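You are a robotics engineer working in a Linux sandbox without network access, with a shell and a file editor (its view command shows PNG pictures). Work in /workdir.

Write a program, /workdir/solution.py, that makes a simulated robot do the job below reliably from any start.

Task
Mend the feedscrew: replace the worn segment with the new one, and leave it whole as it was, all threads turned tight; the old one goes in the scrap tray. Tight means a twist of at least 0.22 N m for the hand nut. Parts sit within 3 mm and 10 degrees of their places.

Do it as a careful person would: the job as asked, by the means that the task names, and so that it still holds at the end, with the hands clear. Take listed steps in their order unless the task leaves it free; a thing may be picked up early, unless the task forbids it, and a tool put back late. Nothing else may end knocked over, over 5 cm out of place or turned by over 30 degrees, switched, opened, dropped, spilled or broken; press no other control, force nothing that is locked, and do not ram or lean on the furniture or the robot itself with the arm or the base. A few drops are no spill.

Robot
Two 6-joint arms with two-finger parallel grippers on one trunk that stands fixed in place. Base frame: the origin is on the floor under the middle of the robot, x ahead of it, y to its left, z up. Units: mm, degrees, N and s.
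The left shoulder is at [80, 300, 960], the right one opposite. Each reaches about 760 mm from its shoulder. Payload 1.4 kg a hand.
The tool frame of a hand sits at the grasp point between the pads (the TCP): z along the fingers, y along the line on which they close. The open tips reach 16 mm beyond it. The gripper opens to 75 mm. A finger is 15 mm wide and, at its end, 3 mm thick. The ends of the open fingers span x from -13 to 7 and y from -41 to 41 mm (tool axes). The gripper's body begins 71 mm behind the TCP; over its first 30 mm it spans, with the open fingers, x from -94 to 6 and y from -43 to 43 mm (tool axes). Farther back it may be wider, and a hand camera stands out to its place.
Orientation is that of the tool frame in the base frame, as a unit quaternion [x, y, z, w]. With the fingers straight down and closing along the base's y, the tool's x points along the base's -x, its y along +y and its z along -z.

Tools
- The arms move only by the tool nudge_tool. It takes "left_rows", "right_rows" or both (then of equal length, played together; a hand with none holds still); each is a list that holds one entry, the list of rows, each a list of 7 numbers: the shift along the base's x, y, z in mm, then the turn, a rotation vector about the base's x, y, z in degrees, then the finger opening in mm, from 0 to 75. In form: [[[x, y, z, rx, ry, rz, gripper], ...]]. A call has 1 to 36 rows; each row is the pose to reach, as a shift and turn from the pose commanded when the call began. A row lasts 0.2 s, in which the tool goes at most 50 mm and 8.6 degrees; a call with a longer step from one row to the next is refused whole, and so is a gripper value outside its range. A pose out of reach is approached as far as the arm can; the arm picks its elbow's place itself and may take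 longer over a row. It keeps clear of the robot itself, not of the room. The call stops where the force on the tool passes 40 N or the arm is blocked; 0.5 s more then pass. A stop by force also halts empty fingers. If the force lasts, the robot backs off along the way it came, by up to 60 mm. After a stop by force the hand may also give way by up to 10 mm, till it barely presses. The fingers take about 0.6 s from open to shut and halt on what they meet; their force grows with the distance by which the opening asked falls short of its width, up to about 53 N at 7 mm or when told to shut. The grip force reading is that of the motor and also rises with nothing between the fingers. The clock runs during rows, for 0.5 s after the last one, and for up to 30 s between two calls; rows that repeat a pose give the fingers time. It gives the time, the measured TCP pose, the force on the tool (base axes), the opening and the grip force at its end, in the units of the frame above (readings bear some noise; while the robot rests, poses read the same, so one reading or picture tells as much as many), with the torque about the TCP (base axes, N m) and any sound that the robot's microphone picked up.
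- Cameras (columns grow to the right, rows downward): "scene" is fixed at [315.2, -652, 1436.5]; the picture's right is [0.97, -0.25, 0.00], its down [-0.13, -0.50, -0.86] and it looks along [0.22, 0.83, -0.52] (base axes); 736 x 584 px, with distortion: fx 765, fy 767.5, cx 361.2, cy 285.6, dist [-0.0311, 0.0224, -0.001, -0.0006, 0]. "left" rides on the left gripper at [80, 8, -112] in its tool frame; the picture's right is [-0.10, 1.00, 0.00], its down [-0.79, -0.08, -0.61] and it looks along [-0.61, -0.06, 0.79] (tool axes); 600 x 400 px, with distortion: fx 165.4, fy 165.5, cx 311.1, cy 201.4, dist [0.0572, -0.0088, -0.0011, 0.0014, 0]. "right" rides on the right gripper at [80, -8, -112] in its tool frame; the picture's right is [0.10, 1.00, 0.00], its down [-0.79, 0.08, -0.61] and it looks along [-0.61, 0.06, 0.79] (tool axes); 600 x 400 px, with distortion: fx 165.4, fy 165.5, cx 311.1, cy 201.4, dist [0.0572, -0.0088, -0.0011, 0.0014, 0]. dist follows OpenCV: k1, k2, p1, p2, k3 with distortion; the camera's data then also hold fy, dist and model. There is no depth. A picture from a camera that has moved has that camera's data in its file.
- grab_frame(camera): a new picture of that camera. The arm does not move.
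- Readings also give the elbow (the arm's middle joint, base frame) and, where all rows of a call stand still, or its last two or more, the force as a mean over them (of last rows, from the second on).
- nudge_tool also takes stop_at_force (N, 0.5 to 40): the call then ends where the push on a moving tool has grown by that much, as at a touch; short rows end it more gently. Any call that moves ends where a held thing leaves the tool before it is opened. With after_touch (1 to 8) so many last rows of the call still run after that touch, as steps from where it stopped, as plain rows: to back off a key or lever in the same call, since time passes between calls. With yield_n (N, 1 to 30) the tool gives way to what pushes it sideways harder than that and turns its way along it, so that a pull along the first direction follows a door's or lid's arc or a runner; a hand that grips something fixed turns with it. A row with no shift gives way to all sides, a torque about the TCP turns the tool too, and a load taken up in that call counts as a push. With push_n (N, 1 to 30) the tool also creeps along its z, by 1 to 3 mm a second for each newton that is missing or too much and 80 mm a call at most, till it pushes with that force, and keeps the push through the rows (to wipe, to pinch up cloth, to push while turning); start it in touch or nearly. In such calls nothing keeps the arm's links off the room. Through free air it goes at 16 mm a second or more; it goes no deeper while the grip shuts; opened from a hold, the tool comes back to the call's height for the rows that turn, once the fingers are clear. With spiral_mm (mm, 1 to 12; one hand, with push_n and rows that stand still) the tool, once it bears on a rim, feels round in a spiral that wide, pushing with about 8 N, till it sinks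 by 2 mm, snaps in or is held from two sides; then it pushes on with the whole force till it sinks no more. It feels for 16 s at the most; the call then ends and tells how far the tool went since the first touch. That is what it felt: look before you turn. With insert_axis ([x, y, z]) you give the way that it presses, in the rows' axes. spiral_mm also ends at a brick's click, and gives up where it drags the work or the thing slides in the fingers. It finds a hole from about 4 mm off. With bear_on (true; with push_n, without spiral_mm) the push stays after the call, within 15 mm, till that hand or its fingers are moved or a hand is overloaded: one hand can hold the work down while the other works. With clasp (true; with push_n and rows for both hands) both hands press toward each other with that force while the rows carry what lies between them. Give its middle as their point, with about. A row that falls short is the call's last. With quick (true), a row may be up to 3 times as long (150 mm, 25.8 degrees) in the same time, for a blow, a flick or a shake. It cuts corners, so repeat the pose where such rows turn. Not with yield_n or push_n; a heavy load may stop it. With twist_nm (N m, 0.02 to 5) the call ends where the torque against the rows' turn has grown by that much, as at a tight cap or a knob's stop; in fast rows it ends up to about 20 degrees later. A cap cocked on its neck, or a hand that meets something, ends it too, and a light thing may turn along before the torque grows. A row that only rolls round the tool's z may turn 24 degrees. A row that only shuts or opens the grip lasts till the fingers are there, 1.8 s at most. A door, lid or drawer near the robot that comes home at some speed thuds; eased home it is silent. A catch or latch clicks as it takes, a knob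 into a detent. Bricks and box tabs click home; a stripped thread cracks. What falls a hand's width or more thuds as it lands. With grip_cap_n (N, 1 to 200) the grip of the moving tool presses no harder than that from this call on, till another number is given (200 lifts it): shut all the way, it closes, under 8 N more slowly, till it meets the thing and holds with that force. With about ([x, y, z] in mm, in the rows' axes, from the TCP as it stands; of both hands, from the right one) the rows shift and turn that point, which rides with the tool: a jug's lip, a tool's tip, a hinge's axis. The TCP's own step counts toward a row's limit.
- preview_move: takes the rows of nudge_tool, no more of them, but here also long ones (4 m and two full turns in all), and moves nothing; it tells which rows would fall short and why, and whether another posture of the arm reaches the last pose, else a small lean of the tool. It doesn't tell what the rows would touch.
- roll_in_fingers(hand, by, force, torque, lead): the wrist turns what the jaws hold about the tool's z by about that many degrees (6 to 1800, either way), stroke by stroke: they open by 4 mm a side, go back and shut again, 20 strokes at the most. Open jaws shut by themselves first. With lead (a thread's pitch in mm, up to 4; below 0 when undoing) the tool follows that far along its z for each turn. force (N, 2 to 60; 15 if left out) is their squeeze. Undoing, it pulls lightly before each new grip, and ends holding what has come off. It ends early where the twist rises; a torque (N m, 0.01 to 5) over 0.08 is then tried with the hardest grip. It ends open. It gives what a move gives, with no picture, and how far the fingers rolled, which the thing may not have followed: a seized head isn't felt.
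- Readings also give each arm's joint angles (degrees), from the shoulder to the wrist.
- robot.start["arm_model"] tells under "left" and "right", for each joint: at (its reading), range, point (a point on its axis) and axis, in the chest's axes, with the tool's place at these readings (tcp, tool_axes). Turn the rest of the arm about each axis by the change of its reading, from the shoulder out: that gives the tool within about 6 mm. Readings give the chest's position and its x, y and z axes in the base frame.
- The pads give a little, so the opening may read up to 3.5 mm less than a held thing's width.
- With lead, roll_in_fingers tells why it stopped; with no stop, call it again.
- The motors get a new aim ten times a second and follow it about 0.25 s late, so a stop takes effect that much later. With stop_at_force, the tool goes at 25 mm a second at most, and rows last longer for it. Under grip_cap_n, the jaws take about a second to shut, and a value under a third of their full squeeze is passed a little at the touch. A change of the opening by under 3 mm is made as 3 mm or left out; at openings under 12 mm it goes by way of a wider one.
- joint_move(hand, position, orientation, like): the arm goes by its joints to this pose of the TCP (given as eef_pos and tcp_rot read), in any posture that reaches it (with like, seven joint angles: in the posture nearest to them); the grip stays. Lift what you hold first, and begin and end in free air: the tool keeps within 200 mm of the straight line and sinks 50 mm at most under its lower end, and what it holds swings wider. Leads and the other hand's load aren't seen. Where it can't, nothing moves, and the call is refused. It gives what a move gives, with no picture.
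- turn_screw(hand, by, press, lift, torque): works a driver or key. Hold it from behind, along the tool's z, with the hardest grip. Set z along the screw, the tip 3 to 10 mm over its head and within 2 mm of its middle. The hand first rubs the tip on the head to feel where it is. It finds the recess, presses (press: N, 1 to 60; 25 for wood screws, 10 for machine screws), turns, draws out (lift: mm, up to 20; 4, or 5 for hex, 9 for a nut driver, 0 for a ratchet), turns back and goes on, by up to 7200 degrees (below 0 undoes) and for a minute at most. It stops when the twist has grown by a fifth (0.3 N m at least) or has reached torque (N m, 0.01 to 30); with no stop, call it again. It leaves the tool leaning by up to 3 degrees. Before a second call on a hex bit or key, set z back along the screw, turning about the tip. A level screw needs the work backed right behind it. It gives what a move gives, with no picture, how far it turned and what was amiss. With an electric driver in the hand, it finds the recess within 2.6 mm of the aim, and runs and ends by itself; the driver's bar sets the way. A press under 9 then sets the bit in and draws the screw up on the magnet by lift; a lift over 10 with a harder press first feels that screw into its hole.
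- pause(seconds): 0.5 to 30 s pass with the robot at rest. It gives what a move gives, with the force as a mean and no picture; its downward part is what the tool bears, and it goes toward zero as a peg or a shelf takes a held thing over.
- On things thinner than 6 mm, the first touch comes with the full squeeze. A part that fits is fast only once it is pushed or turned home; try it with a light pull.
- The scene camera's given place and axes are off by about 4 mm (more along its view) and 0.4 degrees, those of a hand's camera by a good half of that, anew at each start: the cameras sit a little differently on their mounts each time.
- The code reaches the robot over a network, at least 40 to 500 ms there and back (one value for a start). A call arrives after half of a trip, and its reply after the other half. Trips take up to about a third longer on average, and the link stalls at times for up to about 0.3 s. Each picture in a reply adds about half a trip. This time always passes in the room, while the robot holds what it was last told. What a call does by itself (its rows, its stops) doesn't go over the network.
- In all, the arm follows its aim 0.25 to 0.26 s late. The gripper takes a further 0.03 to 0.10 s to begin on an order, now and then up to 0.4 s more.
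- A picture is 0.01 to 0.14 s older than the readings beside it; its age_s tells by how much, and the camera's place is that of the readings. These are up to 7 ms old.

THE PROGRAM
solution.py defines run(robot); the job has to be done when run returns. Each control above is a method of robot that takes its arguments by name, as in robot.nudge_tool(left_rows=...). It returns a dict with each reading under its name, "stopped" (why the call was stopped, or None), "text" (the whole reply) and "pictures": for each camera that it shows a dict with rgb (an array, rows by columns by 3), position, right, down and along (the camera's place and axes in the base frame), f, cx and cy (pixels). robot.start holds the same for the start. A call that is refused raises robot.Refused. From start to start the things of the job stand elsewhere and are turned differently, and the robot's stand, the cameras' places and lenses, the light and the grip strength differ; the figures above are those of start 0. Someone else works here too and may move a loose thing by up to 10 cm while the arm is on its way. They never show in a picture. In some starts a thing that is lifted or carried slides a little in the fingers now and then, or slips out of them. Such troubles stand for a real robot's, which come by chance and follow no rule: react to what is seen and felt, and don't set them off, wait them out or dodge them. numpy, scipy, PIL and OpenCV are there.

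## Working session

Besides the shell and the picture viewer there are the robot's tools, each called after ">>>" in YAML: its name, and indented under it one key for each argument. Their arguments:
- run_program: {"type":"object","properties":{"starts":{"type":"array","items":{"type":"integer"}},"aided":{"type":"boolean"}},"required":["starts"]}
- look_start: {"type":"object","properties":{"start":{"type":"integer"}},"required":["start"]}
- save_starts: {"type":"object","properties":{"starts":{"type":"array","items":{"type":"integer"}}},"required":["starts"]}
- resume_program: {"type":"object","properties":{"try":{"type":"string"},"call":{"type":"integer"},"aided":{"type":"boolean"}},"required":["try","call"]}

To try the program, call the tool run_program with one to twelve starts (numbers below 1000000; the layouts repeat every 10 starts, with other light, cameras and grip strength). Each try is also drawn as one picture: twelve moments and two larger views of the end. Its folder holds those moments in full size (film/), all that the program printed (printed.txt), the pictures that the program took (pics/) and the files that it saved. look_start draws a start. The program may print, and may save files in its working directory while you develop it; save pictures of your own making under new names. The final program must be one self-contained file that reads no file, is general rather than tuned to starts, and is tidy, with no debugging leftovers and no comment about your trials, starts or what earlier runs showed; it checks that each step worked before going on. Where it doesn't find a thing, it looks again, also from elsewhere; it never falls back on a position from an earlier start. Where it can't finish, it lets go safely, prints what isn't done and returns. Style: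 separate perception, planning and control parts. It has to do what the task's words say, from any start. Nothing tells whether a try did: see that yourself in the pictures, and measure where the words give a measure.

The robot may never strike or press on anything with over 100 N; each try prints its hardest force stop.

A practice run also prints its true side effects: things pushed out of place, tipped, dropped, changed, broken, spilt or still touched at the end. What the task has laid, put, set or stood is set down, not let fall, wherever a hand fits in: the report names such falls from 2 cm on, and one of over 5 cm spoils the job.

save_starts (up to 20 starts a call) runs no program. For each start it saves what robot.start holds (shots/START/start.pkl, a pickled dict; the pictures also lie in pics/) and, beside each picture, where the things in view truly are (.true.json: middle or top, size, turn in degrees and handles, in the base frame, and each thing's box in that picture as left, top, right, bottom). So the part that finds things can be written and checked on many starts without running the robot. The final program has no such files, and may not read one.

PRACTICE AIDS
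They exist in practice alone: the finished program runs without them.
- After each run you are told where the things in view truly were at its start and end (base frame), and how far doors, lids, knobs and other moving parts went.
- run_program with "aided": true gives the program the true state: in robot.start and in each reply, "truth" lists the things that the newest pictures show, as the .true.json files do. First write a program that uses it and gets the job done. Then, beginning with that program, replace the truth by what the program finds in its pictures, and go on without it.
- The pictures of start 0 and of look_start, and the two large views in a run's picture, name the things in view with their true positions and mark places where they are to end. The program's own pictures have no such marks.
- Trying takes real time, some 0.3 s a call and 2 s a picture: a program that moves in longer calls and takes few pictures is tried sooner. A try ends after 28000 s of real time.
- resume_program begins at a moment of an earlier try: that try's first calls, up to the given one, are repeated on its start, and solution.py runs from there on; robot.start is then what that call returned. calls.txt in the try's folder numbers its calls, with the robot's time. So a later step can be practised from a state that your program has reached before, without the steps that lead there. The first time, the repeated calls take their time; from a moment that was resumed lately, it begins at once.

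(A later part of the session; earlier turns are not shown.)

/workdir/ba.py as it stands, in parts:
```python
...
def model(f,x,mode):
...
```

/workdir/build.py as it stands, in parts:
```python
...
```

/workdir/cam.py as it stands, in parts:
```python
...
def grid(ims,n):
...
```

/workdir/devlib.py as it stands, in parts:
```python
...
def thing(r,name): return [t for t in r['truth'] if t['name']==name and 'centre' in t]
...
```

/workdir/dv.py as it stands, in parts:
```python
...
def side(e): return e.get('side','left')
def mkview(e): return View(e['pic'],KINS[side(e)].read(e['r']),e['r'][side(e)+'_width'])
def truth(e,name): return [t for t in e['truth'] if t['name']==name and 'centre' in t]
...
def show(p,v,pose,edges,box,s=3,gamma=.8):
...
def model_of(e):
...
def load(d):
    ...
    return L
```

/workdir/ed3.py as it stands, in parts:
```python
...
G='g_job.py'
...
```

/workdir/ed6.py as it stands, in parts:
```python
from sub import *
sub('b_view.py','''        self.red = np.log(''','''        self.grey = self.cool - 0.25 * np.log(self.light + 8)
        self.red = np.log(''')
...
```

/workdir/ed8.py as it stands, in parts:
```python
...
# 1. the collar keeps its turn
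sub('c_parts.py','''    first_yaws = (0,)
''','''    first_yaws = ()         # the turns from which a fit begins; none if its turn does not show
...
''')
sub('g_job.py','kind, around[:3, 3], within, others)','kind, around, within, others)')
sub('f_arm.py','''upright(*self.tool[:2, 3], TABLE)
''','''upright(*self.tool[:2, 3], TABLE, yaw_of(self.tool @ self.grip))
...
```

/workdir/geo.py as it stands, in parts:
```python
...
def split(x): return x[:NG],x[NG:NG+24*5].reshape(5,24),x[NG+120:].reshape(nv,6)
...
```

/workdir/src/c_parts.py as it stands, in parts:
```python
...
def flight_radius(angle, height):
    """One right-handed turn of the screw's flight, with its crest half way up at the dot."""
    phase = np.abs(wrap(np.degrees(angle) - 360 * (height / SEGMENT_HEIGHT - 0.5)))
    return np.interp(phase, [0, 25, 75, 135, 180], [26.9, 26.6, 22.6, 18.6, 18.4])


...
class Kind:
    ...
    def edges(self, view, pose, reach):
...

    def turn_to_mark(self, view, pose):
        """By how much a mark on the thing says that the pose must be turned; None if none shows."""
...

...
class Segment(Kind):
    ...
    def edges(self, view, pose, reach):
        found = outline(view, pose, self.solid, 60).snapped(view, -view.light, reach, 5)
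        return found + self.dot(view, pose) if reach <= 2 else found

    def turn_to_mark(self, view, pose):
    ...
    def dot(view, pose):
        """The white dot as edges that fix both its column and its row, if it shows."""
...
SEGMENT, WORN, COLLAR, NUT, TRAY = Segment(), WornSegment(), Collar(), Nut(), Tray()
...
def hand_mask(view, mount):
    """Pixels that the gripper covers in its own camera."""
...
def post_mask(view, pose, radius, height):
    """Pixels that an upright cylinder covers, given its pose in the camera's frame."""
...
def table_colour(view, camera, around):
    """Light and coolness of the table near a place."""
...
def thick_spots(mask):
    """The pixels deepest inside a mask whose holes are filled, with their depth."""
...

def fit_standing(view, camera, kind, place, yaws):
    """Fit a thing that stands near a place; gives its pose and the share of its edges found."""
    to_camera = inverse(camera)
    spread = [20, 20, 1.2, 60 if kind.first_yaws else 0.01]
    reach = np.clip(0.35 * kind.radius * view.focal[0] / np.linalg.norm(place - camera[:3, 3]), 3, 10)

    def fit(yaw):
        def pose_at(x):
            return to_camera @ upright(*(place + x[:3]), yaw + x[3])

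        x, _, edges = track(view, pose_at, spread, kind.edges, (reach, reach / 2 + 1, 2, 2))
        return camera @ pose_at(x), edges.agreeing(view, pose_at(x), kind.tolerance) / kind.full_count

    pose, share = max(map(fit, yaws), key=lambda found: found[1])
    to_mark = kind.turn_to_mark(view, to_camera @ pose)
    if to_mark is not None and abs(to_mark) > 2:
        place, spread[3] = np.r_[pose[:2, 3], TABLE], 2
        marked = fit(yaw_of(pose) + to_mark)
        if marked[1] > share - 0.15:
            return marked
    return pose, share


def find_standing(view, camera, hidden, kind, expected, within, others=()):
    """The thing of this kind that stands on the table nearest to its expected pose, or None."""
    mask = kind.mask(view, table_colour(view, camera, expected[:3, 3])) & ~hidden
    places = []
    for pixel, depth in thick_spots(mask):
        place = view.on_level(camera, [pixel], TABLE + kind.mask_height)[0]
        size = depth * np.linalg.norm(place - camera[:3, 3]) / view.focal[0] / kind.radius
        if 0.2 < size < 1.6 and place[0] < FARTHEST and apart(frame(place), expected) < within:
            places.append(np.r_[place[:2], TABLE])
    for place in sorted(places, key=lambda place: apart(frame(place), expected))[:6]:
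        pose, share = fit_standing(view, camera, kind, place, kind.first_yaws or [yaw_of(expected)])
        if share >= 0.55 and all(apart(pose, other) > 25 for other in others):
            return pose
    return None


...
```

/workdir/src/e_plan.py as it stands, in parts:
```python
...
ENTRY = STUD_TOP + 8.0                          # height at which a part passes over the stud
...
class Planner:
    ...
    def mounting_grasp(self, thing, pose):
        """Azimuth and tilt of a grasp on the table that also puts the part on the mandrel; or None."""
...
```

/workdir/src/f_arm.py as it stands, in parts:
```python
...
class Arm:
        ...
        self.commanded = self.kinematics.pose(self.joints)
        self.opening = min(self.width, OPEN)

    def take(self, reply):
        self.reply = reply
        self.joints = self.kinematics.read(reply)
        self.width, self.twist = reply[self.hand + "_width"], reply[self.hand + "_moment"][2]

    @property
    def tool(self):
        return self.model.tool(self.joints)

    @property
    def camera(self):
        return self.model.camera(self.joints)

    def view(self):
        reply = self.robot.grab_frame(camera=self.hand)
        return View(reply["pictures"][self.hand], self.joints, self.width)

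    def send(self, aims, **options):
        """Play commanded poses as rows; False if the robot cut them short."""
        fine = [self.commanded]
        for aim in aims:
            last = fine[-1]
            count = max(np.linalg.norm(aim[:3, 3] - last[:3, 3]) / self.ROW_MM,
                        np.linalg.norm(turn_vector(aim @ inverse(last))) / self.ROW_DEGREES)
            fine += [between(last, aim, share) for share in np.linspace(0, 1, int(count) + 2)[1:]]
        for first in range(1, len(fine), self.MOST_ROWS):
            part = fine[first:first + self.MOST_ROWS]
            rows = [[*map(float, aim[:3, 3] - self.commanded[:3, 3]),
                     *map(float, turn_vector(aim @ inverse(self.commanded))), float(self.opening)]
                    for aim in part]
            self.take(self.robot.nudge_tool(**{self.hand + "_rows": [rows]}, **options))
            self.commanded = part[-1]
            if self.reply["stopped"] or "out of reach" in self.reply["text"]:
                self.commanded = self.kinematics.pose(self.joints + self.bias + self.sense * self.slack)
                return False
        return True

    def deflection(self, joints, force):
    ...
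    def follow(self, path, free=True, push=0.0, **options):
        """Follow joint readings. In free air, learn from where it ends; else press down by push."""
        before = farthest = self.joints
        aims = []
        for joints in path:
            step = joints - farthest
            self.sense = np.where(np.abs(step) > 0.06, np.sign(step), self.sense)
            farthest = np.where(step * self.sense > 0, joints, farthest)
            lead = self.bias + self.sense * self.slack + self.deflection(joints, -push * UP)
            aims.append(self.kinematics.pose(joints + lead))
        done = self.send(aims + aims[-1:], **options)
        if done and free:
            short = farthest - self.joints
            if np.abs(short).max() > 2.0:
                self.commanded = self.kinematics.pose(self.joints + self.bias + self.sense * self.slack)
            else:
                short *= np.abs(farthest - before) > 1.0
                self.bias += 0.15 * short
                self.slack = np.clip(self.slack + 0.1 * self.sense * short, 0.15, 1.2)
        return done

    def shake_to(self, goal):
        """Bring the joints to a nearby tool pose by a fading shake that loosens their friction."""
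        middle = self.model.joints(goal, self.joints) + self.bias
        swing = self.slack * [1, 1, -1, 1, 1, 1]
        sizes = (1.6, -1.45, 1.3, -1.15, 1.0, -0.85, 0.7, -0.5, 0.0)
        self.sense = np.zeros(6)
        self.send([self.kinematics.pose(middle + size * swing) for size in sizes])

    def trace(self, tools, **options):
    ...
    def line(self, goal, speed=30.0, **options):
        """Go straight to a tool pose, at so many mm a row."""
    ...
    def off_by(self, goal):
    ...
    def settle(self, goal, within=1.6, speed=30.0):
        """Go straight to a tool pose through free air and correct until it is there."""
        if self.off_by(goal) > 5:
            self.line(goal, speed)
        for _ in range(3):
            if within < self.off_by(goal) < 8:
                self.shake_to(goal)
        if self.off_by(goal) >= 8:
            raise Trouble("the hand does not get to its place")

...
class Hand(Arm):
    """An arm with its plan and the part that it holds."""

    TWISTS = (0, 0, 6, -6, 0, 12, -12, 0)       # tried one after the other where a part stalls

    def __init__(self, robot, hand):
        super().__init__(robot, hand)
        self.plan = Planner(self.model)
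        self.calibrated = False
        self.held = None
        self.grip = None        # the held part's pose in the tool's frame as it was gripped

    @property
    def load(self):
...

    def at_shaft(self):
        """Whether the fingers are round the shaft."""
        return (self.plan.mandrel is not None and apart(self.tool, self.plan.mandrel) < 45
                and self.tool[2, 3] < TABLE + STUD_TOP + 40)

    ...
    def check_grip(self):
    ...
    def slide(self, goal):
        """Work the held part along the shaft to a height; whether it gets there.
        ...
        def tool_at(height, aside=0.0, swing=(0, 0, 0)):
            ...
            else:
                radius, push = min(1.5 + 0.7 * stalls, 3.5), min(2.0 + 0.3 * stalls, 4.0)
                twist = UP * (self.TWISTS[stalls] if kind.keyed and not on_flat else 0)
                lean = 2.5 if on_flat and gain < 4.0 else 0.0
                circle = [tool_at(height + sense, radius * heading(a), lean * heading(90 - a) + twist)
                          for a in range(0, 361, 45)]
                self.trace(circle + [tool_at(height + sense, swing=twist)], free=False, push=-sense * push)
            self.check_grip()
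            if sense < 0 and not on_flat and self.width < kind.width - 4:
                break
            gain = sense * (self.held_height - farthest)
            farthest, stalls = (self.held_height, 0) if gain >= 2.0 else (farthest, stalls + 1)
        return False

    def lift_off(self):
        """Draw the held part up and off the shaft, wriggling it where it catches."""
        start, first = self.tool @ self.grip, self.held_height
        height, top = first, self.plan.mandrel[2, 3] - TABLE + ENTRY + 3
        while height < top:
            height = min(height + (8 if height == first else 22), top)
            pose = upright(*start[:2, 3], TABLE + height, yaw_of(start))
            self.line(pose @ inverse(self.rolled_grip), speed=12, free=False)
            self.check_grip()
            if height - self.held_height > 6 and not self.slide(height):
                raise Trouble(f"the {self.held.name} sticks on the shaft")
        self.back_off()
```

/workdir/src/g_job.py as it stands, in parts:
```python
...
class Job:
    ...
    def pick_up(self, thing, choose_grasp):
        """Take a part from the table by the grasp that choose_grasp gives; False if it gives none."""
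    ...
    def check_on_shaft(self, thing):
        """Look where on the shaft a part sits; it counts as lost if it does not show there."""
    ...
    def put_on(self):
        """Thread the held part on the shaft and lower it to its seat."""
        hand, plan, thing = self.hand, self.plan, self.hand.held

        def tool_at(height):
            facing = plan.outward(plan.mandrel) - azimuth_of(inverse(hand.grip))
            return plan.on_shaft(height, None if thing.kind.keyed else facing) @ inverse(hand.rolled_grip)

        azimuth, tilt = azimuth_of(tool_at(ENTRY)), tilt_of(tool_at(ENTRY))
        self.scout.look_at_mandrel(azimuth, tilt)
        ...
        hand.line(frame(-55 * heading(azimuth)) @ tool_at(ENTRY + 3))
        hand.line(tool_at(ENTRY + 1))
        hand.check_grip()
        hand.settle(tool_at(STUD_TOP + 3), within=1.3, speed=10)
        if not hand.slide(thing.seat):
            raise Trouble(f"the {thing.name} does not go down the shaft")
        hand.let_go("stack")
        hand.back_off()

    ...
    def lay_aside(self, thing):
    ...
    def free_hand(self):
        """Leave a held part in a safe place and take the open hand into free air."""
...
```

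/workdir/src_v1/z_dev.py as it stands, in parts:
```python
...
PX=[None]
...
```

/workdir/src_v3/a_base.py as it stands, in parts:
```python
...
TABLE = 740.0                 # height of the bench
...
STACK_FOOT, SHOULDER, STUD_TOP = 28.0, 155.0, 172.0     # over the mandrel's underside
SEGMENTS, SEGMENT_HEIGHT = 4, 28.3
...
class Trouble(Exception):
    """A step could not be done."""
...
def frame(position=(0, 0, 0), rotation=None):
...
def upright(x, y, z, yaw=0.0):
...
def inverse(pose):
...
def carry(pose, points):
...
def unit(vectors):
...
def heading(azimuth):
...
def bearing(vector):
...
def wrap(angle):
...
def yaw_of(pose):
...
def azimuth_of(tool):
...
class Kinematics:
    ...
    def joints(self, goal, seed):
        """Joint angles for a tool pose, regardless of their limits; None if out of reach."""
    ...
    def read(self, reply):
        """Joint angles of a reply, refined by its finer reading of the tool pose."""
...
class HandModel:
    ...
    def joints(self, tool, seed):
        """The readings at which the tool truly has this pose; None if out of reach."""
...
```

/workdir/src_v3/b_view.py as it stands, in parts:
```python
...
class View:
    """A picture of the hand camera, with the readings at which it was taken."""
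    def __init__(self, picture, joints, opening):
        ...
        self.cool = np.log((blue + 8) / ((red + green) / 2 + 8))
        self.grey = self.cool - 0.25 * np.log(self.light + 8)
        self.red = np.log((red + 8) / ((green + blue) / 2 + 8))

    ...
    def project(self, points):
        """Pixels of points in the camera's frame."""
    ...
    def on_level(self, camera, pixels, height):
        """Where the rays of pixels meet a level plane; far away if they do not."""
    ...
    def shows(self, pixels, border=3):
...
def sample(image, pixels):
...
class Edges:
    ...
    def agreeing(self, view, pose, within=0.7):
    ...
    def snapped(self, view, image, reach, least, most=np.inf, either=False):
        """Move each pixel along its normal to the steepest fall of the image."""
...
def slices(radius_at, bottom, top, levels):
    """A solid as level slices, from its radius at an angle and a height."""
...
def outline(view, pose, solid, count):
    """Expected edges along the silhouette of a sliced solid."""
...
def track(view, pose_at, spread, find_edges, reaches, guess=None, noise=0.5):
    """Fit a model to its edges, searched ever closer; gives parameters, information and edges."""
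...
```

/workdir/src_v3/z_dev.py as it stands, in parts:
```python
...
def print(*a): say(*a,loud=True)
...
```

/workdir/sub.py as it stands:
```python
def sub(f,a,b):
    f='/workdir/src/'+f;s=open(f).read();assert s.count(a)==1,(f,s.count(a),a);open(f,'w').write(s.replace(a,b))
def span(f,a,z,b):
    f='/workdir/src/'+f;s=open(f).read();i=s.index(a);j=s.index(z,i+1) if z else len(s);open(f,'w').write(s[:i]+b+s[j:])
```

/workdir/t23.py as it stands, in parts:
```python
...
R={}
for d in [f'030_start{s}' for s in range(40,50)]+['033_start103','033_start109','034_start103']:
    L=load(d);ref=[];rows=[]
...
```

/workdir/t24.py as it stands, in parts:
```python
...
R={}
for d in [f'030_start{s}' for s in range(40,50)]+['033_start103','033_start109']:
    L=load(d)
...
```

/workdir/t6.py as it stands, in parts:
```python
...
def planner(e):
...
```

```bash
cd /workdir && cat >> dv.py <<'EOF'
def try_view(d,name,m,opening=75.):
    """view of a picture saved by a try, joints from its camera data"""
    import json
    j=json.load(open(f'/workdir/runs/{d}/pics/{name}.json'));j['rgb']=cv2.imread(f'/workdir/runs/{d}/pics/{name}.png')[:,:,::-1].copy()
    C=frame(j['position'],Rotation.from_matrix(np.array([j['right'],j['down'],j['along']]).T).as_matrix())
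    T=C@inverse(m.usual_mount);q=m.kinematics.joints(T,[-bearing(T[:3,3]-[60,300,0]),15,110,35,90,0])
    return j,View(j,q,opening)
EOF
cat > t25.py <<'EOF'
from t6 import *
L=load('035_start109');e=L[195];m=model_of(e);pl=planner(e);new=pl.things[-2];new.seat=56.3;ims=[]
for n in ('240','242','244','246','257'):
    j,v=try_view('032_start109',n+'_left',m);cam=m.camera(v.joints);T=m.tool(v.joints)
    hid=hand_mask(v,m.mount)|post_mask(v,inverse(cam)@pl.mandrel,30,184)
    p=find_standing(v,cam,hid,SEGMENT,new.pose,140);new.pose=p
    print(n,T[:3,3],azimuth_of(T),'->',p[:3,3],yaw_of(p),SEGMENT.turn_to_mark(v,inverse(cam)@p),pl.mounting_grasp(new,p))
    c=v.project(carry(inverse(cam)@p,[[0,0,14]]))[0];box=np.r_[c-45,c+45]
    ims.append(show(j,v,inverse(cam)@p,SEGMENT.edges(v,inverse(cam)@p,2),box,s=4,gamma=.6))
cv2.imwrite('v/a.png',grid(ims[:4],4))
EOF
python t25.py
```

```text
240 [377.2 214.4 828.8] -45.733518452217595 -> [381.9 207.4 740.7] -144.0317977703105 -24.361708244788613 (np.float64(-31.05696985400851), np.float64(48.05609019959354))
242 [377.4 210.2 831.3] -31.16311310379355 -> [380.4 206.5 741.6] -164.60918099409494 1.6191287991647563 (np.float64(-46.26655479451131), np.float64(48.05609019959354))
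244 [376.4 212.2 828.4] -45.815531398963486 -> [375.4 218.1 744.3] 150.85345971707451 68.20690792341946 (np.float64(-49.55197379914573), np.float64(48.05609019959354))
246 [376.7 210.  830.3] -30.976195996230082 -> [380.8 206.4 741.4] -164.8081022765191 1.4031803597196917 (np.float64(-46.26972354170357), np.float64(48.05609019959354))
257 [375.4 212.9 828.4] -45.86791697086307 -> [381.3 208.2 740.5] -161.86340514712532 -1.3160664022076713 (np.float64(-45.94865976707497), np.float64(48.05609019959354))
```

View /workdir/v/a.png

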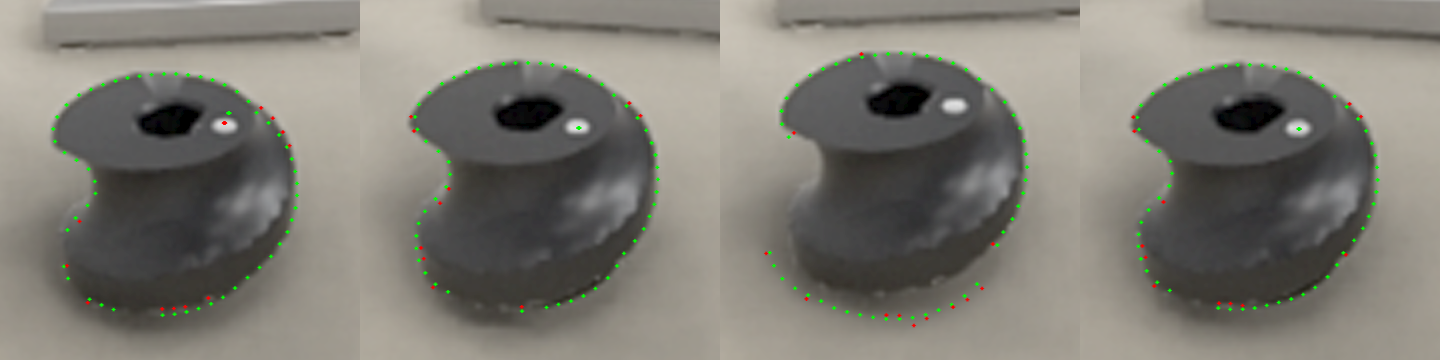

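```bash
cd /workdir && cat > t26.py <<'EOF'
from t6 import *
L=load('035_start109');e=L[195];m=model_of(e);pl=planner(e);new=pl.things[-2]
for n in ('240','244','248','253'):
    j,v=try_view('032_start109',n+'_left',m);cam=m.camera(v.joints);ic=inverse(cam)
    mask=SEGMENT.mask(v,table_colour(v,cam,new.pose[:3,3]))&~(hand_mask(v,m.mount))
    P=[v.on_level(cam,[px],754)[0] for px,_ in thick_spots(mask)];P=[p for p in P if np.linalg.norm(p[:2]-[381,207])<40];print(n,P)
    def fit(place,yaw,sp):
        f=lambda x:ic@upright(*(place+x[:3]),yaw+x[3]);reach=10
        x,_,ed=track(v,f,[20,20,1.2,sp],SEGMENT.edges,(reach,reach/2+1,2,2));return cam@f(x),ed.agreeing(v,f(x),.7)/60
    for p in P:
      for yaw in range(0,360,60):
        pose,sh=fit(np.r_[p[:2],740],yaw,60);tm=SEGMENT.turn_to_mark(v,ic@pose);s=''
        if tm is not None: p2,s2=fit(np.r_[pose[:2,3],740],yaw_of(pose)+tm,2);s=f"{tm:.0f} -> {p2[:3,3]} {yaw_of(p2):.0f} {s2:.2f}"
        if sh>.45:print('  ',yaw,pose[:3,3],f'{yaw_of(pose):.0f} {sh:.2f}',s)
EOF
python t26.py
```

```text
240 [array([375.4, 211. , 754. ])]
   120 [375.7 217.9 743.9] 152 0.67 67 -> [381.9 207.4 740.8] -143 0.72
   180 [375.7 217.7 744. ] 156 0.72 61 -> [378.2 213.4 743.2] -144 0.38
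   240 [378.2 212.6 744. ] -121 0.48 -46 -> [376.4 215.3 743.9] -167 0.47
244 [array([375.1, 211.9, 754. ])]
   120 [375.6 218.  744.2] 150 0.62 69 -> [382.3 207.  740.7] -143 0.73
   180 [375.6 217.5 744.2] 158 0.67 59 -> [382.  207.3 740.9] -145 0.75
   300 [382.1 210.6 743.4] -71 0.47 -102 -> [380.8 208.9 741. ] -169 0.65
248 [array([375.5, 210.3, 754. ])]
   120 [375.6 218.  744.1] 154 0.70 64 -> [382.  207.6 740.9] -144 0.80
   180 [375.7 217.9 744.1] 157 0.67 60 -> [381.9 207.7 740.9] -144 0.80
   300 [381.7 211.1 743.6] -72 0.48 -100 -> [380.4 209.6 741.1] -169 0.65
253 [array([374.8, 210.6, 754. ])]
   120 [375.7 217.5 743.9] 153 0.68 64 -> [381.6 207.6 740.9] -144 0.72
   180 [375.7 217.3 744. ] 157 0.70 60 -> [378.5 213.4 743.2] -144 0.43
   300 [380.7 210.9 743.8] -82 0.50 -92 -> [380.3 209.3 741.1] -170 0.70
```

```bash
cd /workdir && cat > ed9.py <<'EOF'
from sub import *
sub('c_parts.py','[26.9, 26.6, 22.6, 18.6, 18.4])','[27.4, 27.1, 23.1, 19.1, 18.9])')
sub('c_parts.py','''    """One right-handed turn of the screw's flight, with its crest half way up at the dot."""''',
'''    """One right-handed turn of the flight as pictures show it, with its crest half way up at the dot."""''')
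span('c_parts.py','def fit_standing(','def find_standing','''def fit_standing(view, camera, kind, place, yaws):
    """Fit a thing that stands near a place; gives its pose and the share of its edges found."""
    to_camera = inverse(camera)
    reach = np.clip(0.35 * kind.radius * view.focal[0] / np.linalg.norm(place - camera[:3, 3]), 3, 10)

    def fit(spot, yaw, yaw_spread):
        def pose_at(x):
            return to_camera @ upright(*(np.r_[spot[:2], TABLE] + x[:3]), yaw + x[3])

        x, _, edges = track(view, pose_at, [20, 20, 1.2, yaw_spread], kind.edges, (reach, reach / 2 + 1, 2, 2))
        return camera @ pose_at(x), edges.agreeing(view, pose_at(x), kind.tolerance) / kind.full_count

    def turned_to_mark(pose, share):
        """The fit begun anew until it agrees with the thing's mark; None if it never does."""
        for _ in range(4):
            to_mark = kind.turn_to_mark(view, to_camera @ pose)
            if to_mark is None:
                break
            if abs(to_mark) < 4:
                return pose, share
            pose, share = fit(pose[:3, 3], yaw_of(pose) + to_mark, 2)
        return None

    fits = sorted((fit(place, yaw, 60 if kind.first_yaws else 0.01) for yaw in yaws), key=lambda found: -found[1])
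    marked = [found for found in itertools.starmap(turned_to_mark, fits[:4]) if found and found[1] > fits[0][1] - 0.15]
    return max(marked or fits, key=lambda found: found[1])


''')
EOF
cp src/c_parts.py /tmp/c_old.py && python ed9.py && cat > t27.py <<'EOF'
"""segment fits old against new over logged pictures"""
from dv import *
old=dict(globals());exec(open('/tmp/c_old.py').read(),old)
R={'old':[],'new':[]};t0=time.time()
def both(v,cam,hid,c,yaw,tag):
    for k,G in(('old',old),('new',globals())):
        p=G['find_standing'](v,cam,hid,G['SEGMENT'],upright(*c,740),25)
        R[k].append((np.nan,np.nan,np.linalg.norm(c-cam[:2,3])) if p is None else (np.linalg.norm(p[:2,3]-c),abs(wrap(yaw_of(p)-yaw)),np.linalg.norm(c-cam[:2,3])))
    if R['new'][-1][1]>10 or (np.isnan(R['new'][-1][0]) and R['new'][-1][2]<170):print(tag,np.array(R['old'][-1]),np.array(R['new'][-1]))
L=load('035_start109');m=model_of(L[195]);M=L[195]['mandrel']
for n in range(240,258):
    if glob.glob(f'runs/032_start109/pics/{n}_left.png'):
        j,v=try_view('032_start109',f'{n}_left',m);cam=m.camera(v.joints);both(v,cam,hand_mask(v,m.mount),np.array([381.,207]),-164,n)
for d in sys.argv[1:]:
    L=load(d);last=model_of([e for e in L if side(e)=='left' and 'model' in e][-1]);M=L[-1]['mandrel']
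    for e in L:
        if e['kind']!='pic' or e['held'] or side(e)!='left' or 'left_width' not in e['r']: continue
        v=mkview(e);cam=last.camera(v.joints);hid=hand_mask(v,last.mount)|post_mask(v,inverse(cam)@M,30,184)
        if e['tag'] and last.tool(v.joints)[2,3]>860: continue
        for t in truth(e,'segment'):
            px=v.project(carry(inverse(cam),[t['centre']]))
            if t['centre'][2]<760 and v.shows(px,15)[0] and not sample(hid*1.,px)[0] and carry(inverse(cam),t['centre'])[2]>40:
                both(v,cam,hid,np.array(t['centre'][:2]),t['yaw']-90+(180 if t['tilt']>90 else 0),(d,e['n']))
for k,r in R.items():
    r=np.array(r)
    for nm,s in(('near',r[:,2]<170),('far',r[:,2]>=170)):
        x=r[s];print(k,nm,len(x),'missed',np.isnan(x[:,0]).sum(),'yaw>6',(x[:,1]>6).sum(),'yaw>15',(x[:,1]>15).sum(),'pos',np.nanpercentile(x[:,0],[50,95]))
print(time.time()-t0)
EOF
(timeout 570 python t27.py 030_start4{0,1,2,3,4} 033_start103 > /tmp/a.txt & timeout 570 python t27.py 030_start4{5,6,7,8,9} 033_start109 > /tmp/b.txt; wait; cat /tmp/a.txt /tmp/b.txt)
```

```text
240 [  1.   20.  147.6] [  nan   nan 147.6]
old near 41 missed 1 yaw>6 4 yaw>15 4 pos [2.9 6.8]
old far 37 missed 6 yaw>6 1 yaw>15 0 pos [2.9 5. ]
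new near 41 missed 1 yaw>6 0 yaw>15 0 pos [2.2 4.6]
new far 37 missed 5 yaw>6 2 yaw>15 0 pos [2.7 6.9]
30.496134042739868
240 [  1.   20.  147.6] [  nan   nan 147.6]
('030_start45', 18) [  nan   nan 137.5] [  nan   nan 137.5]
('030_start47', 227) [  8.6   5.5 385.6] [ 14.   11.7 385.6]
('030_start49', 202) [  2.2   5.6 327.3] [  6.9  17.7 327.3]
('033_start109', 199) [  3.9  11.1 342.1] [  3.7  12.1 342.1]
old near 46 missed 1 yaw>6 5 yaw>15 5 pos [2.8 4.8]
old far 50 missed 7 yaw>6 4 yaw>15 0 pos [3.4 7.8]
new near 46 missed 2 yaw>6 0 yaw>15 0 pos [2.1 3.2]
new far 50 missed 6 yaw>6 5 yaw>15 1 pos [3. 7.]
36.828861713409424
```

```bash
cd /workdir && python t26.py | head -8; python - <<'EOF'
import sys;sys.path.insert(0,'/workdir')
from t6 import *
L=load('035_start109');m=model_of(L[195]);j,v=try_view('032_start109','240_left',m);cam=m.camera(v.joints);ic=inverse(cam)
tc=table_colour(v,cam,np.array([381,207,740.]));print(tc)
c=v.project(carry(ic,[[381,207,754]]))[0].astype(int)
print(v.light[c[1]-40:c[1]+48:4,c[0]-40:c[0]+40:4].astype(int))
EOF
```

```text
240 [array([375.4, 211. , 754. ])]
   120 [377.  216.5 742.8] 151 0.70 69 -> [378.9 212.5 742.8] -141 0.45
   180 [376.9 216.4 742.8] 154 0.67 65 -> [379.  212.4 742.7] -141 0.38
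   240 [380.6 210.4 742.8] -105 0.48 -66 -> [377.4 214.4 743.1] -169 0.50
244 [array([375.1, 211.9, 754. ])]
   120 [377.  216.5 743.1] 151 0.62 69 -> [379.8 211.6 742.3] -140 0.38
   180 [376.9 216.4 743.2] 156 0.67 63 -> [378.7 211.9 742.8] -141 0.40
248 [array([375.5, 210.3, 754. ])]
(np.float32(132.72903), np.float32(-0.13381584))
[[108 106 105 102 100  98  99  95  87  82  76  73  72  74  82  86  93  96 102 104]
 [108 105 104 102  99  95  86  74  60  52  47  40  36  35  44  59  74  84  92  98]
 [107 105 101  98  92  83  66  54  47  38  38  26  26  20  25  32  43  63  83  91]
 [107 106 101  94  82  66  55  37  24  19  19  20  19  18  18  18  20  42  66  83]
 [105 102 100  89  74  61  34  20  20  20  20  20  23  25  24  22  23  35  52  76]
 [105 102  97  86  70  33  21  19  25  29  25  22  25  27  29  31  30  33  51  67]
 [106 102  97  84  48  23  36  27  30  16  18  20  23  26  28  29  33  38  53  66]
 [108 103  99  83  28  54  37  34  31  18  17  20  20  24  27  28  38  49  59  70]
 [112 109 103  76  64  69  55  47  24  18  22  23  23  23  23  28  53  71  70  82]
 [115 114 108  71  82  89  77  42  21  18  22  22  20  19  20  28  82  81  89  97]
 [118 119 115  68  64  49  39  18  15  17  18  16  14  14  17  27  88  94 101 104]
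 [124 122 120  70  40  34  24  15  16  21  29  36  38  38  37  36  80 103 106 112]
 [128 125 126 107  34  34  25  29  40  40  41  41  42  42  43  44  44  50 103 119]
 [131 130 131 130  45  51  42  68  49  42  12   5  15  45  45  46  46  46  73 130]
 [135 134 135 134 128  68  43  77  53  13   0   1   3  35  47  48  48  48 122 139]
 [140 140 139 139 138 134  59  44  44  34  22  31  56  49  50  51  50 105 143 144]
 [143 144 143 143 143 142 145  98  52  45  54  63  70  49  51  80 145 147 146 146]
 [141 140 141 141 140 139 138 136 136 137 126 121 122 122 134 134 137 140 142 145]
 [133 131 129 128 124 122 120 120 118 118 114 112 110 109 107 103 106 109 108 126]
 [ 82  81  60  58  58  58  56  56  60  64  65  70  72  76  80  82  83  85  87 108]
 [ 89  88  89  90  88  88  89  89  90  90  90  92  93  93  94  94  94  94  94 121]
 [ 97  97  97  97 101 108 114 117 120 122 125 133 137 137 137 138 137 135 133 139]]
```

```bash
cd /workdir && cat > t28.py <<'EOF'
"""edge image variants for the segment"""
from dv import *
import os
def variant(c,dr,least):
    class S(Segment):
        solid=slices(lambda a,h:flight_radius(a,h)-.5+dr,0,SEGMENT_HEIGHT,24)
        def edges(self,view,pose,reach):
            if getattr(view,'c',0)!=c: view.c=c;view.dark=-view.light if c is None else -np.log(view.light+c)
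            f=outline(view,pose,self.solid,60).snapped(view,view.dark,reach,least)
            return f+self.dot(view,pose) if reach<=2 else f
    return S()
if not os.path.exists('/tmp/segs.pkl'):
    D=[];L=load('035_start109');m=model_of(L[195])
    for n in range(240,258):
        if glob.glob(f'runs/032_start109/pics/{n}_left.png'):
            j,v=try_view('032_start109',f'{n}_left',m);cam=m.camera(v.joints);D.append((j,cam,hand_mask(v,m.mount),np.array([381.,207]),-164,n))
    for d in [f'030_start{s}' for s in range(40,50)]+['033_start103','033_start109','034_start103']:
        L=load(d);last=model_of([e for e in L if side(e)=='left' and 'model' in e][-1]);M=L[-1]['mandrel']
        off=M[:2,3]-[t for e in L if e['truth'] for t in truth(e,'mandrel')][-1]['centre'][:2]
        for e in L:
            if e['kind']!='pic' or e['held'] or side(e)!='left' or 'left_width' not in e['r']: continue
            v=mkview(e);cam=last.camera(v.joints);hid=hand_mask(v,last.mount)|post_mask(v,inverse(cam)@M,30,184)
            if e['tag'] and last.tool(v.joints)[2,3]>860: continue
            for t in truth(e,'segment'):
                px=v.project(carry(inverse(cam),[t['centre']]))
                if t['centre'][2]<760 and v.shows(px,15)[0] and not sample(hid*1.,px)[0] and carry(inverse(cam),t['centre'])[2]>40:
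                    D.append((e['pic'],cam,hid,np.array(t['centre'][:2])+off,t['yaw']-90+(180 if t['tilt']>90 else 0),(d,e['n'])))
    pickle.dump(D,open('/tmp/segs.pkl','wb'))
D=pickle.load(open('/tmp/segs.pkl','rb'))
for a in sys.argv[1:]:
    K=variant(*eval(a));R=[]
    for p,cam,hid,c,yaw,tag in D:
        v=View(p,None,75);q=find_standing(v,cam,hid,K,upright(*c,740),25);h=unit(c-cam[:2,3]);d=np.linalg.norm(c-cam[:2,3])
        R.append([np.nan]*4+[d] if q is None else [(q[:2,3]-c)@h,q[2,3]-740,abs(wrap(yaw_of(q)-yaw)),K.edges(v,inverse(cam)@q,2).agreeing(v,inverse(cam)@q)/.6,d])
    r=np.array(R)
    for nm,s in(('near',r[:,4]<170),('far',r[:,4]>=170)):
        x=r[s];print(a,nm,len(x),'missed',np.isnan(x[:,0]).sum(),'yaw>6',(x[:,2]>6).sum(),'>15',(x[:,2]>15).sum(),'along,z',np.nanmean(x[:,:2],0),np.nanstd(x[:,:2],0),'share',np.nanpercentile(x[:,3],[0,10,50]),flush=True)
EOF
timeout 100 python t28.py; (timeout 450 python t28.py None,.5,5 10,0,.06 10,.3,.06 > /tmp/a.txt & timeout 450 python t28.py 25,.2,.05 25,.5,.05 3,0,.08 > /tmp/b.txt; wait; cat /tmp/a.txt /tmp/b.txt)
```

```text
None,.5,5 near 90 missed 2 yaw>6 0 >15 0 along,z [0.3 0.2] [1.6 0.9] share [55.  78.3 91.7]
None,.5,5 far 93 missed 13 yaw>6 7 >15 1 along,z [ 1.1 -0.5] [3.  0.9] share [56.7 70.  96.7]
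10,0,.06 near 90 missed 1 yaw>6 0 >15 0 along,z [-0.4  0.6] [1.6 1. ] share [55.  83.3 91.7]
10,0,.06 far 93 missed 14 yaw>6 12 >15 3 along,z [ 1.9 -0.8] [3.9 1.2] share [53.3 68.  96.7]
10,.3,.06 near 90 missed 1 yaw>6 1 >15 0 along,z [ 0.6 -0.1] [1.5 1. ] share [55.  81.7 91.7]
10,.3,.06 far 93 missed 14 yaw>6 12 >15 3 along,z [ 3.2 -1.5] [4.5 1.2] share [55. 71. 90.]
25,.2,.05 near 90 missed 1 yaw>6 0 >15 0 along,z [0.1 0.2] [1.6 1.1] share [55.  82.7 91.7]
25,.2,.05 far 93 missed 14 yaw>6 15 >15 3 along,z [ 2.4 -1.1] [3.9 1.2] share [55.  69.7 96.7]
25,.5,.05 near 90 missed 1 yaw>6 1 >15 0 along,z [ 1.  -0.5] [1.5 1. ] share [56.7 80.  90. ]
25,.5,.05 far 93 missed 14 yaw>6 11 >15 4 along,z [ 3.4 -1.7] [3.9 1.1] share [55.  67.7 91.7]
3,0,.08 near 90 missed 1 yaw>6 1 >15 0 along,z [-0.2  0.5] [1.6 1. ] share [56.7 83.  93.3]
3,0,.08 far 93 missed 15 yaw>6 14 >15 2 along,z [ 2.3 -1. ] [4.1 1.2] share [56.7 70.7 95. ]
```

```bash
cd /workdir && sed -i 's/f=outline(view,pose,self.solid,60).snapped(view,view.dark,reach,least)/f=outline(view,pose,self.solid,60).snapped(view,*((view.dark,reach,least) if reach>2 else (-view.light,reach,5)))/' t28.py && (timeout 450 python t28.py 10,.5,.06 10,.4,.04 > /tmp/a.txt & timeout 450 python t28.py 25,.5,.05 25,.4,.035 > /tmp/b.txt; wait; cat /tmp/a.txt /tmp/b.txt)
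```

```text
10,.5,.06 near 90 missed 1 yaw>6 0 >15 0 along,z [0.3 0.1] [1.6 1. ] share [56.7 76.7 93.3]
10,.5,.06 far 93 missed 13 yaw>6 8 >15 0 along,z [ 1.  -0.5] [2.7 0.9] share [56.7 71.7 97.5]
10,.4,.04 near 90 missed 1 yaw>6 0 >15 0 along,z [0.  0.4] [1.6 0.9] share [55.  76.3 93.3]
10,.4,.04 far 93 missed 14 yaw>6 9 >15 0 along,z [ 0.7 -0.4] [2.7 0.9] share [56.7 74.7 98.3]
25,.5,.05 near 90 missed 1 yaw>6 0 >15 0 along,z [0.3 0.1] [1.6 1. ] share [55.  76.7 91.7]
25,.5,.05 far 93 missed 14 yaw>6 9 >15 0 along,z [ 1.  -0.6] [2.6 0.9] share [56.7 71.3 98.3]
25,.4,.035 near 90 missed 1 yaw>6 1 >15 0 along,z [-0.   0.4] [1.6 1. ] share [55.  76.3 91.7]
25,.4,.035 far 93 missed 13 yaw>6 7 >15 0 along,z [ 0.7 -0.4] [2.6 0.9] share [55.  71.7 98.3]
```

```bash
cd /workdir && cat > ed10.py <<'EOF'
from sub import *
sub('b_view.py','''        self.grey = self.cool - 0.25 * np.log(self.light + 8)
''','''        self.dark = -np.log(self.light + 8)
        self.grey = self.cool + 0.25 * self.dark
''')
sub('c_parts.py','''        found = outline(view, pose, self.solid, 60).snapped(view, -view.light, reach, 5)
        return found + self.dot(view, pose) if reach <= 2 else found
''','''        """From afar edges are sought by the ratio of light, in which the shadow's edge is faint."""
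        expected = outline(view, pose, self.solid, 60)
        if reach > 2:
            return expected.snapped(view, view.dark, reach, 0.06)
        return expected.snapped(view, -view.light, reach, 5) + self.dot(view, pose)
''')
sub('c_parts.py','''    fits = sorted((fit(place, yaw, 60 if kind.first_yaws else 0.01) for yaw in yaws), key=lambda found: -found[1])
    marked = [found for found in itertools.starmap(turned_to_mark, fits[:4]) if found and found[1] > fits[0][1] - 0.15]
    return max(marked or fits, key=lambda found: found[1])
''','''    fits = [fit(place, yaw, 60 if kind.first_yaws else 0.01) for yaw in yaws]
    fits.sort(key=lambda found: -found[1])
    marked = [found for found in itertools.starmap(turned_to_mark, fits[:4]) if found is not None]
    best = max(marked or fits, key=lambda found: found[1])
    return best if best[1] > fits[0][1] - 0.15 else fits[0]
''')
sub('f_arm.py','''            if self.reply["stopped"] or "out of reach" in self.reply["text"]:
                self.commanded = self.kinematics.pose(self.joints + self.bias + self.sense * self.slack)
                return False
        return True
''','''            if self.reply["stopped"]:
                self.commanded = self.kinematics.pose(self.joints)      # as the robot has it after a stop
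                return False
            if "out of reach" in self.reply["text"]:
                self.guess_command()
                return False
        return True

    def guess_command(self):
        """Take the commanded pose to be the one that would have led to the present readings."""
        self.commanded = self.kinematics.pose(self.joints + self.bias + self.sense * self.slack)
''')
sub('f_arm.py','''            if np.abs(short).max() > 2.0:
                self.commanded = self.kinematics.pose(self.joints + self.bias + self.sense * self.slack)
''','''            if np.abs(short).max() > 2.0:
                self.guess_command()
''')
sub('f_arm.py','''        middle = self.model.joints(goal, self.joints) + self.bias
''','''        middle = self.model.joints(goal, self.joints)
''')
sub('f_arm.py','''        self.send([self.kinematics.pose(middle + size * swing) for size in sizes])
''','''        if self.send([self.kinematics.pose(middle + self.bias + size * swing) for size in sizes]):
            self.bias += np.clip(0.4 * (middle - self.joints), -0.3, 0.3)
''')
sub('f_arm.py','''        for _ in range(3):
            if within < self.off_by(goal) < 8:''','''        for _ in range(4):
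            if within < self.off_by(goal) < 8:''')
sub('f_arm.py','''    TWISTS = (0, 0, 6, -6, 0, 12, -12, 0)       # tried one after the other where a part stalls
''','''    TWISTS = (0, 0, 6, -6, 0, 12, -12, 0)       # tried one after the other where a part stalls
    HOPS = [np.zeros(3)] + [3.0 * heading(a) for a in (0, 180, 60, 240, 120, 300)]
''')
sub('f_arm.py','''    def at_shaft(self):''','''    @property
    def bears_on_stud(self):
        return self.held_height > STUD_TOP - 4.5

    def at_shaft(self):''')
sub('f_arm.py','''            if sense < 0 and not on_flat and self.width < kind.width - 4:
                break
            gain = sense * (self.held_height - farthest)
            farthest, stalls = (self.held_height, 0) if gain >= 2.0 else (farthest, stalls + 1)
        return False
''','''            gain = sense * (self.held_height - farthest)
            farthest, stalls = (self.held_height, 0) if gain >= 2.0 else (farthest, stalls + 1)
            if sense < 0 and not on_flat and (self.width < kind.width - 4 or self.bears_on_stud and stalls > 2):
                break
        return False

    def thread_on(self, tool_at):
        """Lower the held part over the stud to its seat, given the tool pose for each height.

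        Where it comes to bear on the stud's top, it is lifted and tried a little to one side.
        """
        grip = self.grip
        for hop in self.HOPS:
            self.grip = grip @ frame(hop)
            self.line(tool_at(ENTRY + 1))
            self.check_grip()
            self.settle(tool_at(STUD_TOP + 3), within=1.3, speed=10)
            if self.slide(self.held.seat):
                return
            if self.holds_askew or not self.bears_on_stud:
                break
        self.grip = grip
        raise Trouble(f"the {self.held.name} does not go down the shaft")
''')
sub('g_job.py','''        hand.line(tool_at(ENTRY + 1))
        hand.check_grip()
        hand.settle(tool_at(STUD_TOP + 3), within=1.3, speed=10)
        if not hand.slide(thing.seat):
            raise Trouble(f"the {thing.name} does not go down the shaft")
''','''        hand.thread_on(tool_at)
''')
EOF
python ed10.py && python build.py && python undefined.py && grep -rh "out of reach" runs/0[23]*/trace.txt | cut -c1-220 | head -5
```

```text
undefined set()
unused {'run', '__add__', '__len__', '_', '__getattr__'}
unknown attrs set()
15@20   ! None ["left hand out of reach, approached as far as the arm can: row 4 (row 4: the arm would meet the robot's body; short by 8.0 mm and 0"]
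31@42   ! None ["left hand out of reach, approached as far as the arm can: row 5 (row 5: the arm would meet the robot's body; short by 11.0 mm and "]
47@63   ! None ["left hand out of reach, approached as far as the arm can: row 4 (row 4: the arm would meet the robot's body; short by 5.0 mm and 0"]
63@85   ! None ["left hand out of reach, approached as far as the arm can: row 5 (row 5: the arm would meet the robot's body; short by 11.0 mm and "]
79@106   ! None ["left hand out of reach, approached as far as the arm can: row 4 (row 4: the arm would meet the robot's body; short by 4.0 mm and 0"]
```

```bash
cd /workdir && cat > x1.py <<'EOF'
def experiment(job):
    h,plan,nut=job.hand,job.plan,job.nut
    for err in ((0,0),(4.5,0),(0,4.5),(-3.5,-3.5),(-4.5,1),(2,-4.5),(0,0)):
        job.pick_up(nut,lambda:plan.mounting_grasp(nut,nut.pose))
        h.grip=h.grip@frame((*err,0));n0=PX[0].n;k=len(LINES)
        try: job.put_on();job.check_on_shaft(nut);r=nut.level
        except Trouble as t: r=str(t);job.free_hand()
        print(err,r,PX[0].n-n0,[l.split('to 165 ')[1].split(' w')[0].replace('got ','') for l in LINES[k:] if 'slide to 165' in l],h.bias)
        job.lay_aside(nut)
    return True
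EOF
python build.py resume=034_start103:11 exp=x1.py
```

```text
resume at call 346
```

>>> resume_program:
  try: "034_start103"
  call: 346
  aided: true

```text
start 103: the program ran to its end; ended at 1519 s after 317 calls; force stops 0; side effects: none; picture: runs/036_start103/film.png
truly, at the start (base frame, mm): mandrel middle [482.0, 56.0, 826.0], turned -77.0 degrees; segment middle [482.0, 56.0, 782.0], turned -77.0 degrees; segment middle [330.0, 147.0, 754.0], turned -33.0 degrees; segment middle [482.0, 56.0, 839.0], turned -77.0 degrees; segment middle [482.0, 56.0, 867.0], turned -77.0 degrees; end collar middle [482.0, 56.0, 889.0], turned -77.0 degrees; hand nut middle [482.0, 56.0, 909.0], turned -77.0 degrees; worn segment middle [482.0, 56.0, 810.0], turned -77.0 degrees; scrap tray top [538.0, -131.0, 744.0], turned -61.0 degrees; scrap tray middle [538.0, -131.0, 754.0], turned -61.0 degrees; green plug middle [607.0, 385.0, 747.0], turned -180.0 degrees; yellow plug middle [649.0, 377.0, 747.0], turned 0.0 degrees; lab bottle middle [620.0, -400.0, 938.0], turned -90.0 degrees; lab beaker middle [450.0, -510.0, 917.0], turned -90.0 degrees; cap middle [620.0, -400.0, 999.0], turned -90.0 degrees; top left counter drawer middle [522.0, -570.0, 744.0], slid to 0.0 (shut 0.0, open 445.0)
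truly, at the end (base frame, mm): mandrel middle [482.0, 56.0, 826.0], turned -77.0 degrees; segment middle [482.0, 56.0, 782.0], turned -77.0 degrees; segment middle [482.0, 55.0, 810.0], turned -80.0 degrees; segment middle [482.0, 56.0, 839.0], turned -74.0 degrees; segment middle [482.0, 56.0, 867.0], turned -75.0 degrees; end collar middle [482.0, 56.0, 889.0], turned -75.0 degrees; hand nut middle [474.0, 213.0, 752.0], turned 168.0 degrees; worn segment middle [541.0, -134.0, 758.0], turned -60.0 degrees; scrap tray top [538.0, -131.0, 744.0], turned -61.0 degrees; green plug middle [607.0, 385.0, 747.0], turned -180.0 degrees; yellow plug middle [649.0, 377.0, 747.0], turned 0.0 degrees; lab beaker middle [450.0, -510.0, 917.0], turned -90.0 degrees; cap middle [620.0, -400.0, 999.0], turned -90.0 degrees; leaflet middle [764.0, 29.0, 873.0], turned -90.0 degrees; lab bottle middle [620.0, -400.0, 938.0], turned -90.0 degrees; scrap tray middle [538.0, -131.0, 754.0], turned -61.0 degrees
truly, parts that move: top left counter drawer slides from 0 (shut) to 445 (open) mm: 0 at the start, 0 to 0 on the way, 0 at the end
372@891 (0, 0) 165.2 16 ['True 162.7'] [ 0.1 -0.1 -1.7 -0.  -0.1 -0.1]
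412@965 (4.5, 0) the hand does not get to its place 15 [] [ 0.3 -0.6 -1.   0.   0.3  0.2]
481@1134 (0, 4.5) 165.2 61 ['False 170.4', 'False 170.3', 'False 170.4', 'False 170.8', 'False 170.6', 'False 170.7', 'True 163.8'] [ 0.1 -0.1 -2.   0.1  0.  -0. ]
532@1244 (-3.5, -3.5) 165.2 25 ['False 170.2', 'True 163.6'] [-0.   0.  -2.2  0.2  0.1 -0. ]
570@1318   ! None ["left hand out of reach, approached as far as the arm can: row 1 (row 1: the arm can't take that pose from this posture; short by 0"]
572@1322 (-4.5, 1) the hand does not get to its place 14 [] [ 0.3 -0.7 -0.9  0.5  0.5  0.3]
621@1437 (2, -4.5) 165.2 40 ['False 170.2', 'False 170.4', 'False 170.2', 'True 164.3'] [-0.4  0.4 -3.   0.5 -0.5  0.3]
663@1519 (0, 0) the hand does not get to its place 17 [] [ 0.  -0.4 -1.8  0.5 -0.1  0.6]
```

```bash
cd /workdir && cat > t29.py <<'EOF'
"""t29 RUN a b: last commanded row (absolute, as the rows add up) against the measured joints"""
from dv import *
np.set_printoptions(precision=1)
L=pickle.load(open(f'runs/{sys.argv[1]}/log.pkl','rb'));a,b=int(sys.argv[2]),int(sys.argv[3])
for e in L:
    if a<=e['n']<=b and e['kind']!='pic':
        r=e['r'];q=KIN.read(r);T=model_of(e).tool(q);rows=np.array(e['kw']['left_rows'][0])
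        print(e['n'],f"n{len(rows)}",T[:3,3]-e['mandrel'][:3,3],'q',q,'F',np.round(r['left_contact_force']),'w',r['left_width'],e['held'] and e['held'][:3])
EOF
python t29.py 036_start103 396 413
```

```text
396 n2 [ -6.3 158.2  20.5] q [ 11.6  30.9 126.2 -16.1  88.6  -1.2] F [ 1. -1. -0.] w 36.5 None
397 n6 [ -5.5 158.6  85.4] q [ 11.5  20.2 122.1  -1.2  88.5  -1.2] F [ 1. -1. -3.] w 36.5 han
398 n8 [-76.   44.1 189.7] q [ 31.3   4.2 115.1  21.3  90.1   0.4] F [ 0.  0. -3.] w 36.5 han
400 n5 [-49.4  29.8 207.5] q [ 30.8   9.3 105.4  25.4  89.1  -0.3] F [-3.  1. -2.] w 36.5 han
401 n5 [ -1.4   1.7 207. ] q [30.8 21.1 90.6 28.2 89.  -0.6] F [-4.  2. -2.] w 36.5 han
402 n5 [ -5.4   3.2 191.8] q [30.7 22.1 92.  27.6 88.6 -0.8] F [ 0. -0.  2.] w 36.5 han
403 n4 [-11.1   6.2 194.5] q [31.  20.6 93.5 27.5 89.3 -0.8] F [ 5. -2. -0.] w 36.5 han
404 n4 [ -8.7   3.7 203.1] q [30.9 20.5 91.8 28.7 88.7 -0.9] F [-1.  1. -1.] w 36.5 han
405 n6 [-75.9  43.  212.6] q [ 31.1   4.5 108.7  29.2  88.8  -0.8] F [ 2. -1. -1.] w 36.5 han
406 n8 [-12.1 158.1  80.2] q [ 11.7  20.3 123.   -1.1  88.1  -2. ] F [-2. -0.  1.] w 36.5 han
408 n5 [ -9.1 160.7  23.2] q [ 11.5  30.1 126.3 -14.7  88.7  -1.6] F [-1. -1.  2.] w 36.5 han
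409 n4 [ -7.6 157.5  19.4] q [ 11.7  31.  126.7 -16.7  88.3  -1.3] F [-1.  1.  3.] w 36.5 han
410 n2 [ -7.4 156.9  19.5] q [ 11.6  31.  126.5 -16.5  87.9  -1.3] F [-1.  1.  3.] w 58.6 han
411 n6 [ -2.7 155.4  85.7] q [ 11.5  20.5 121.9  -1.9  87.6  -1.2] F [-0. -1. -2.] w 58.6 None
412 n2 [ -2.5 155.3  86.4] q [ 11.5  20.3 122.1  -2.1  87.6  -0.9] F [ 1.  0. -2.] w 74.6 None
413 n3 [-14.4 159.2  83.7] q [ 11.8  19.1 124.   -1.4  88.6  -1.5] F [ 5. -0. -2.] w 74.6 None
```

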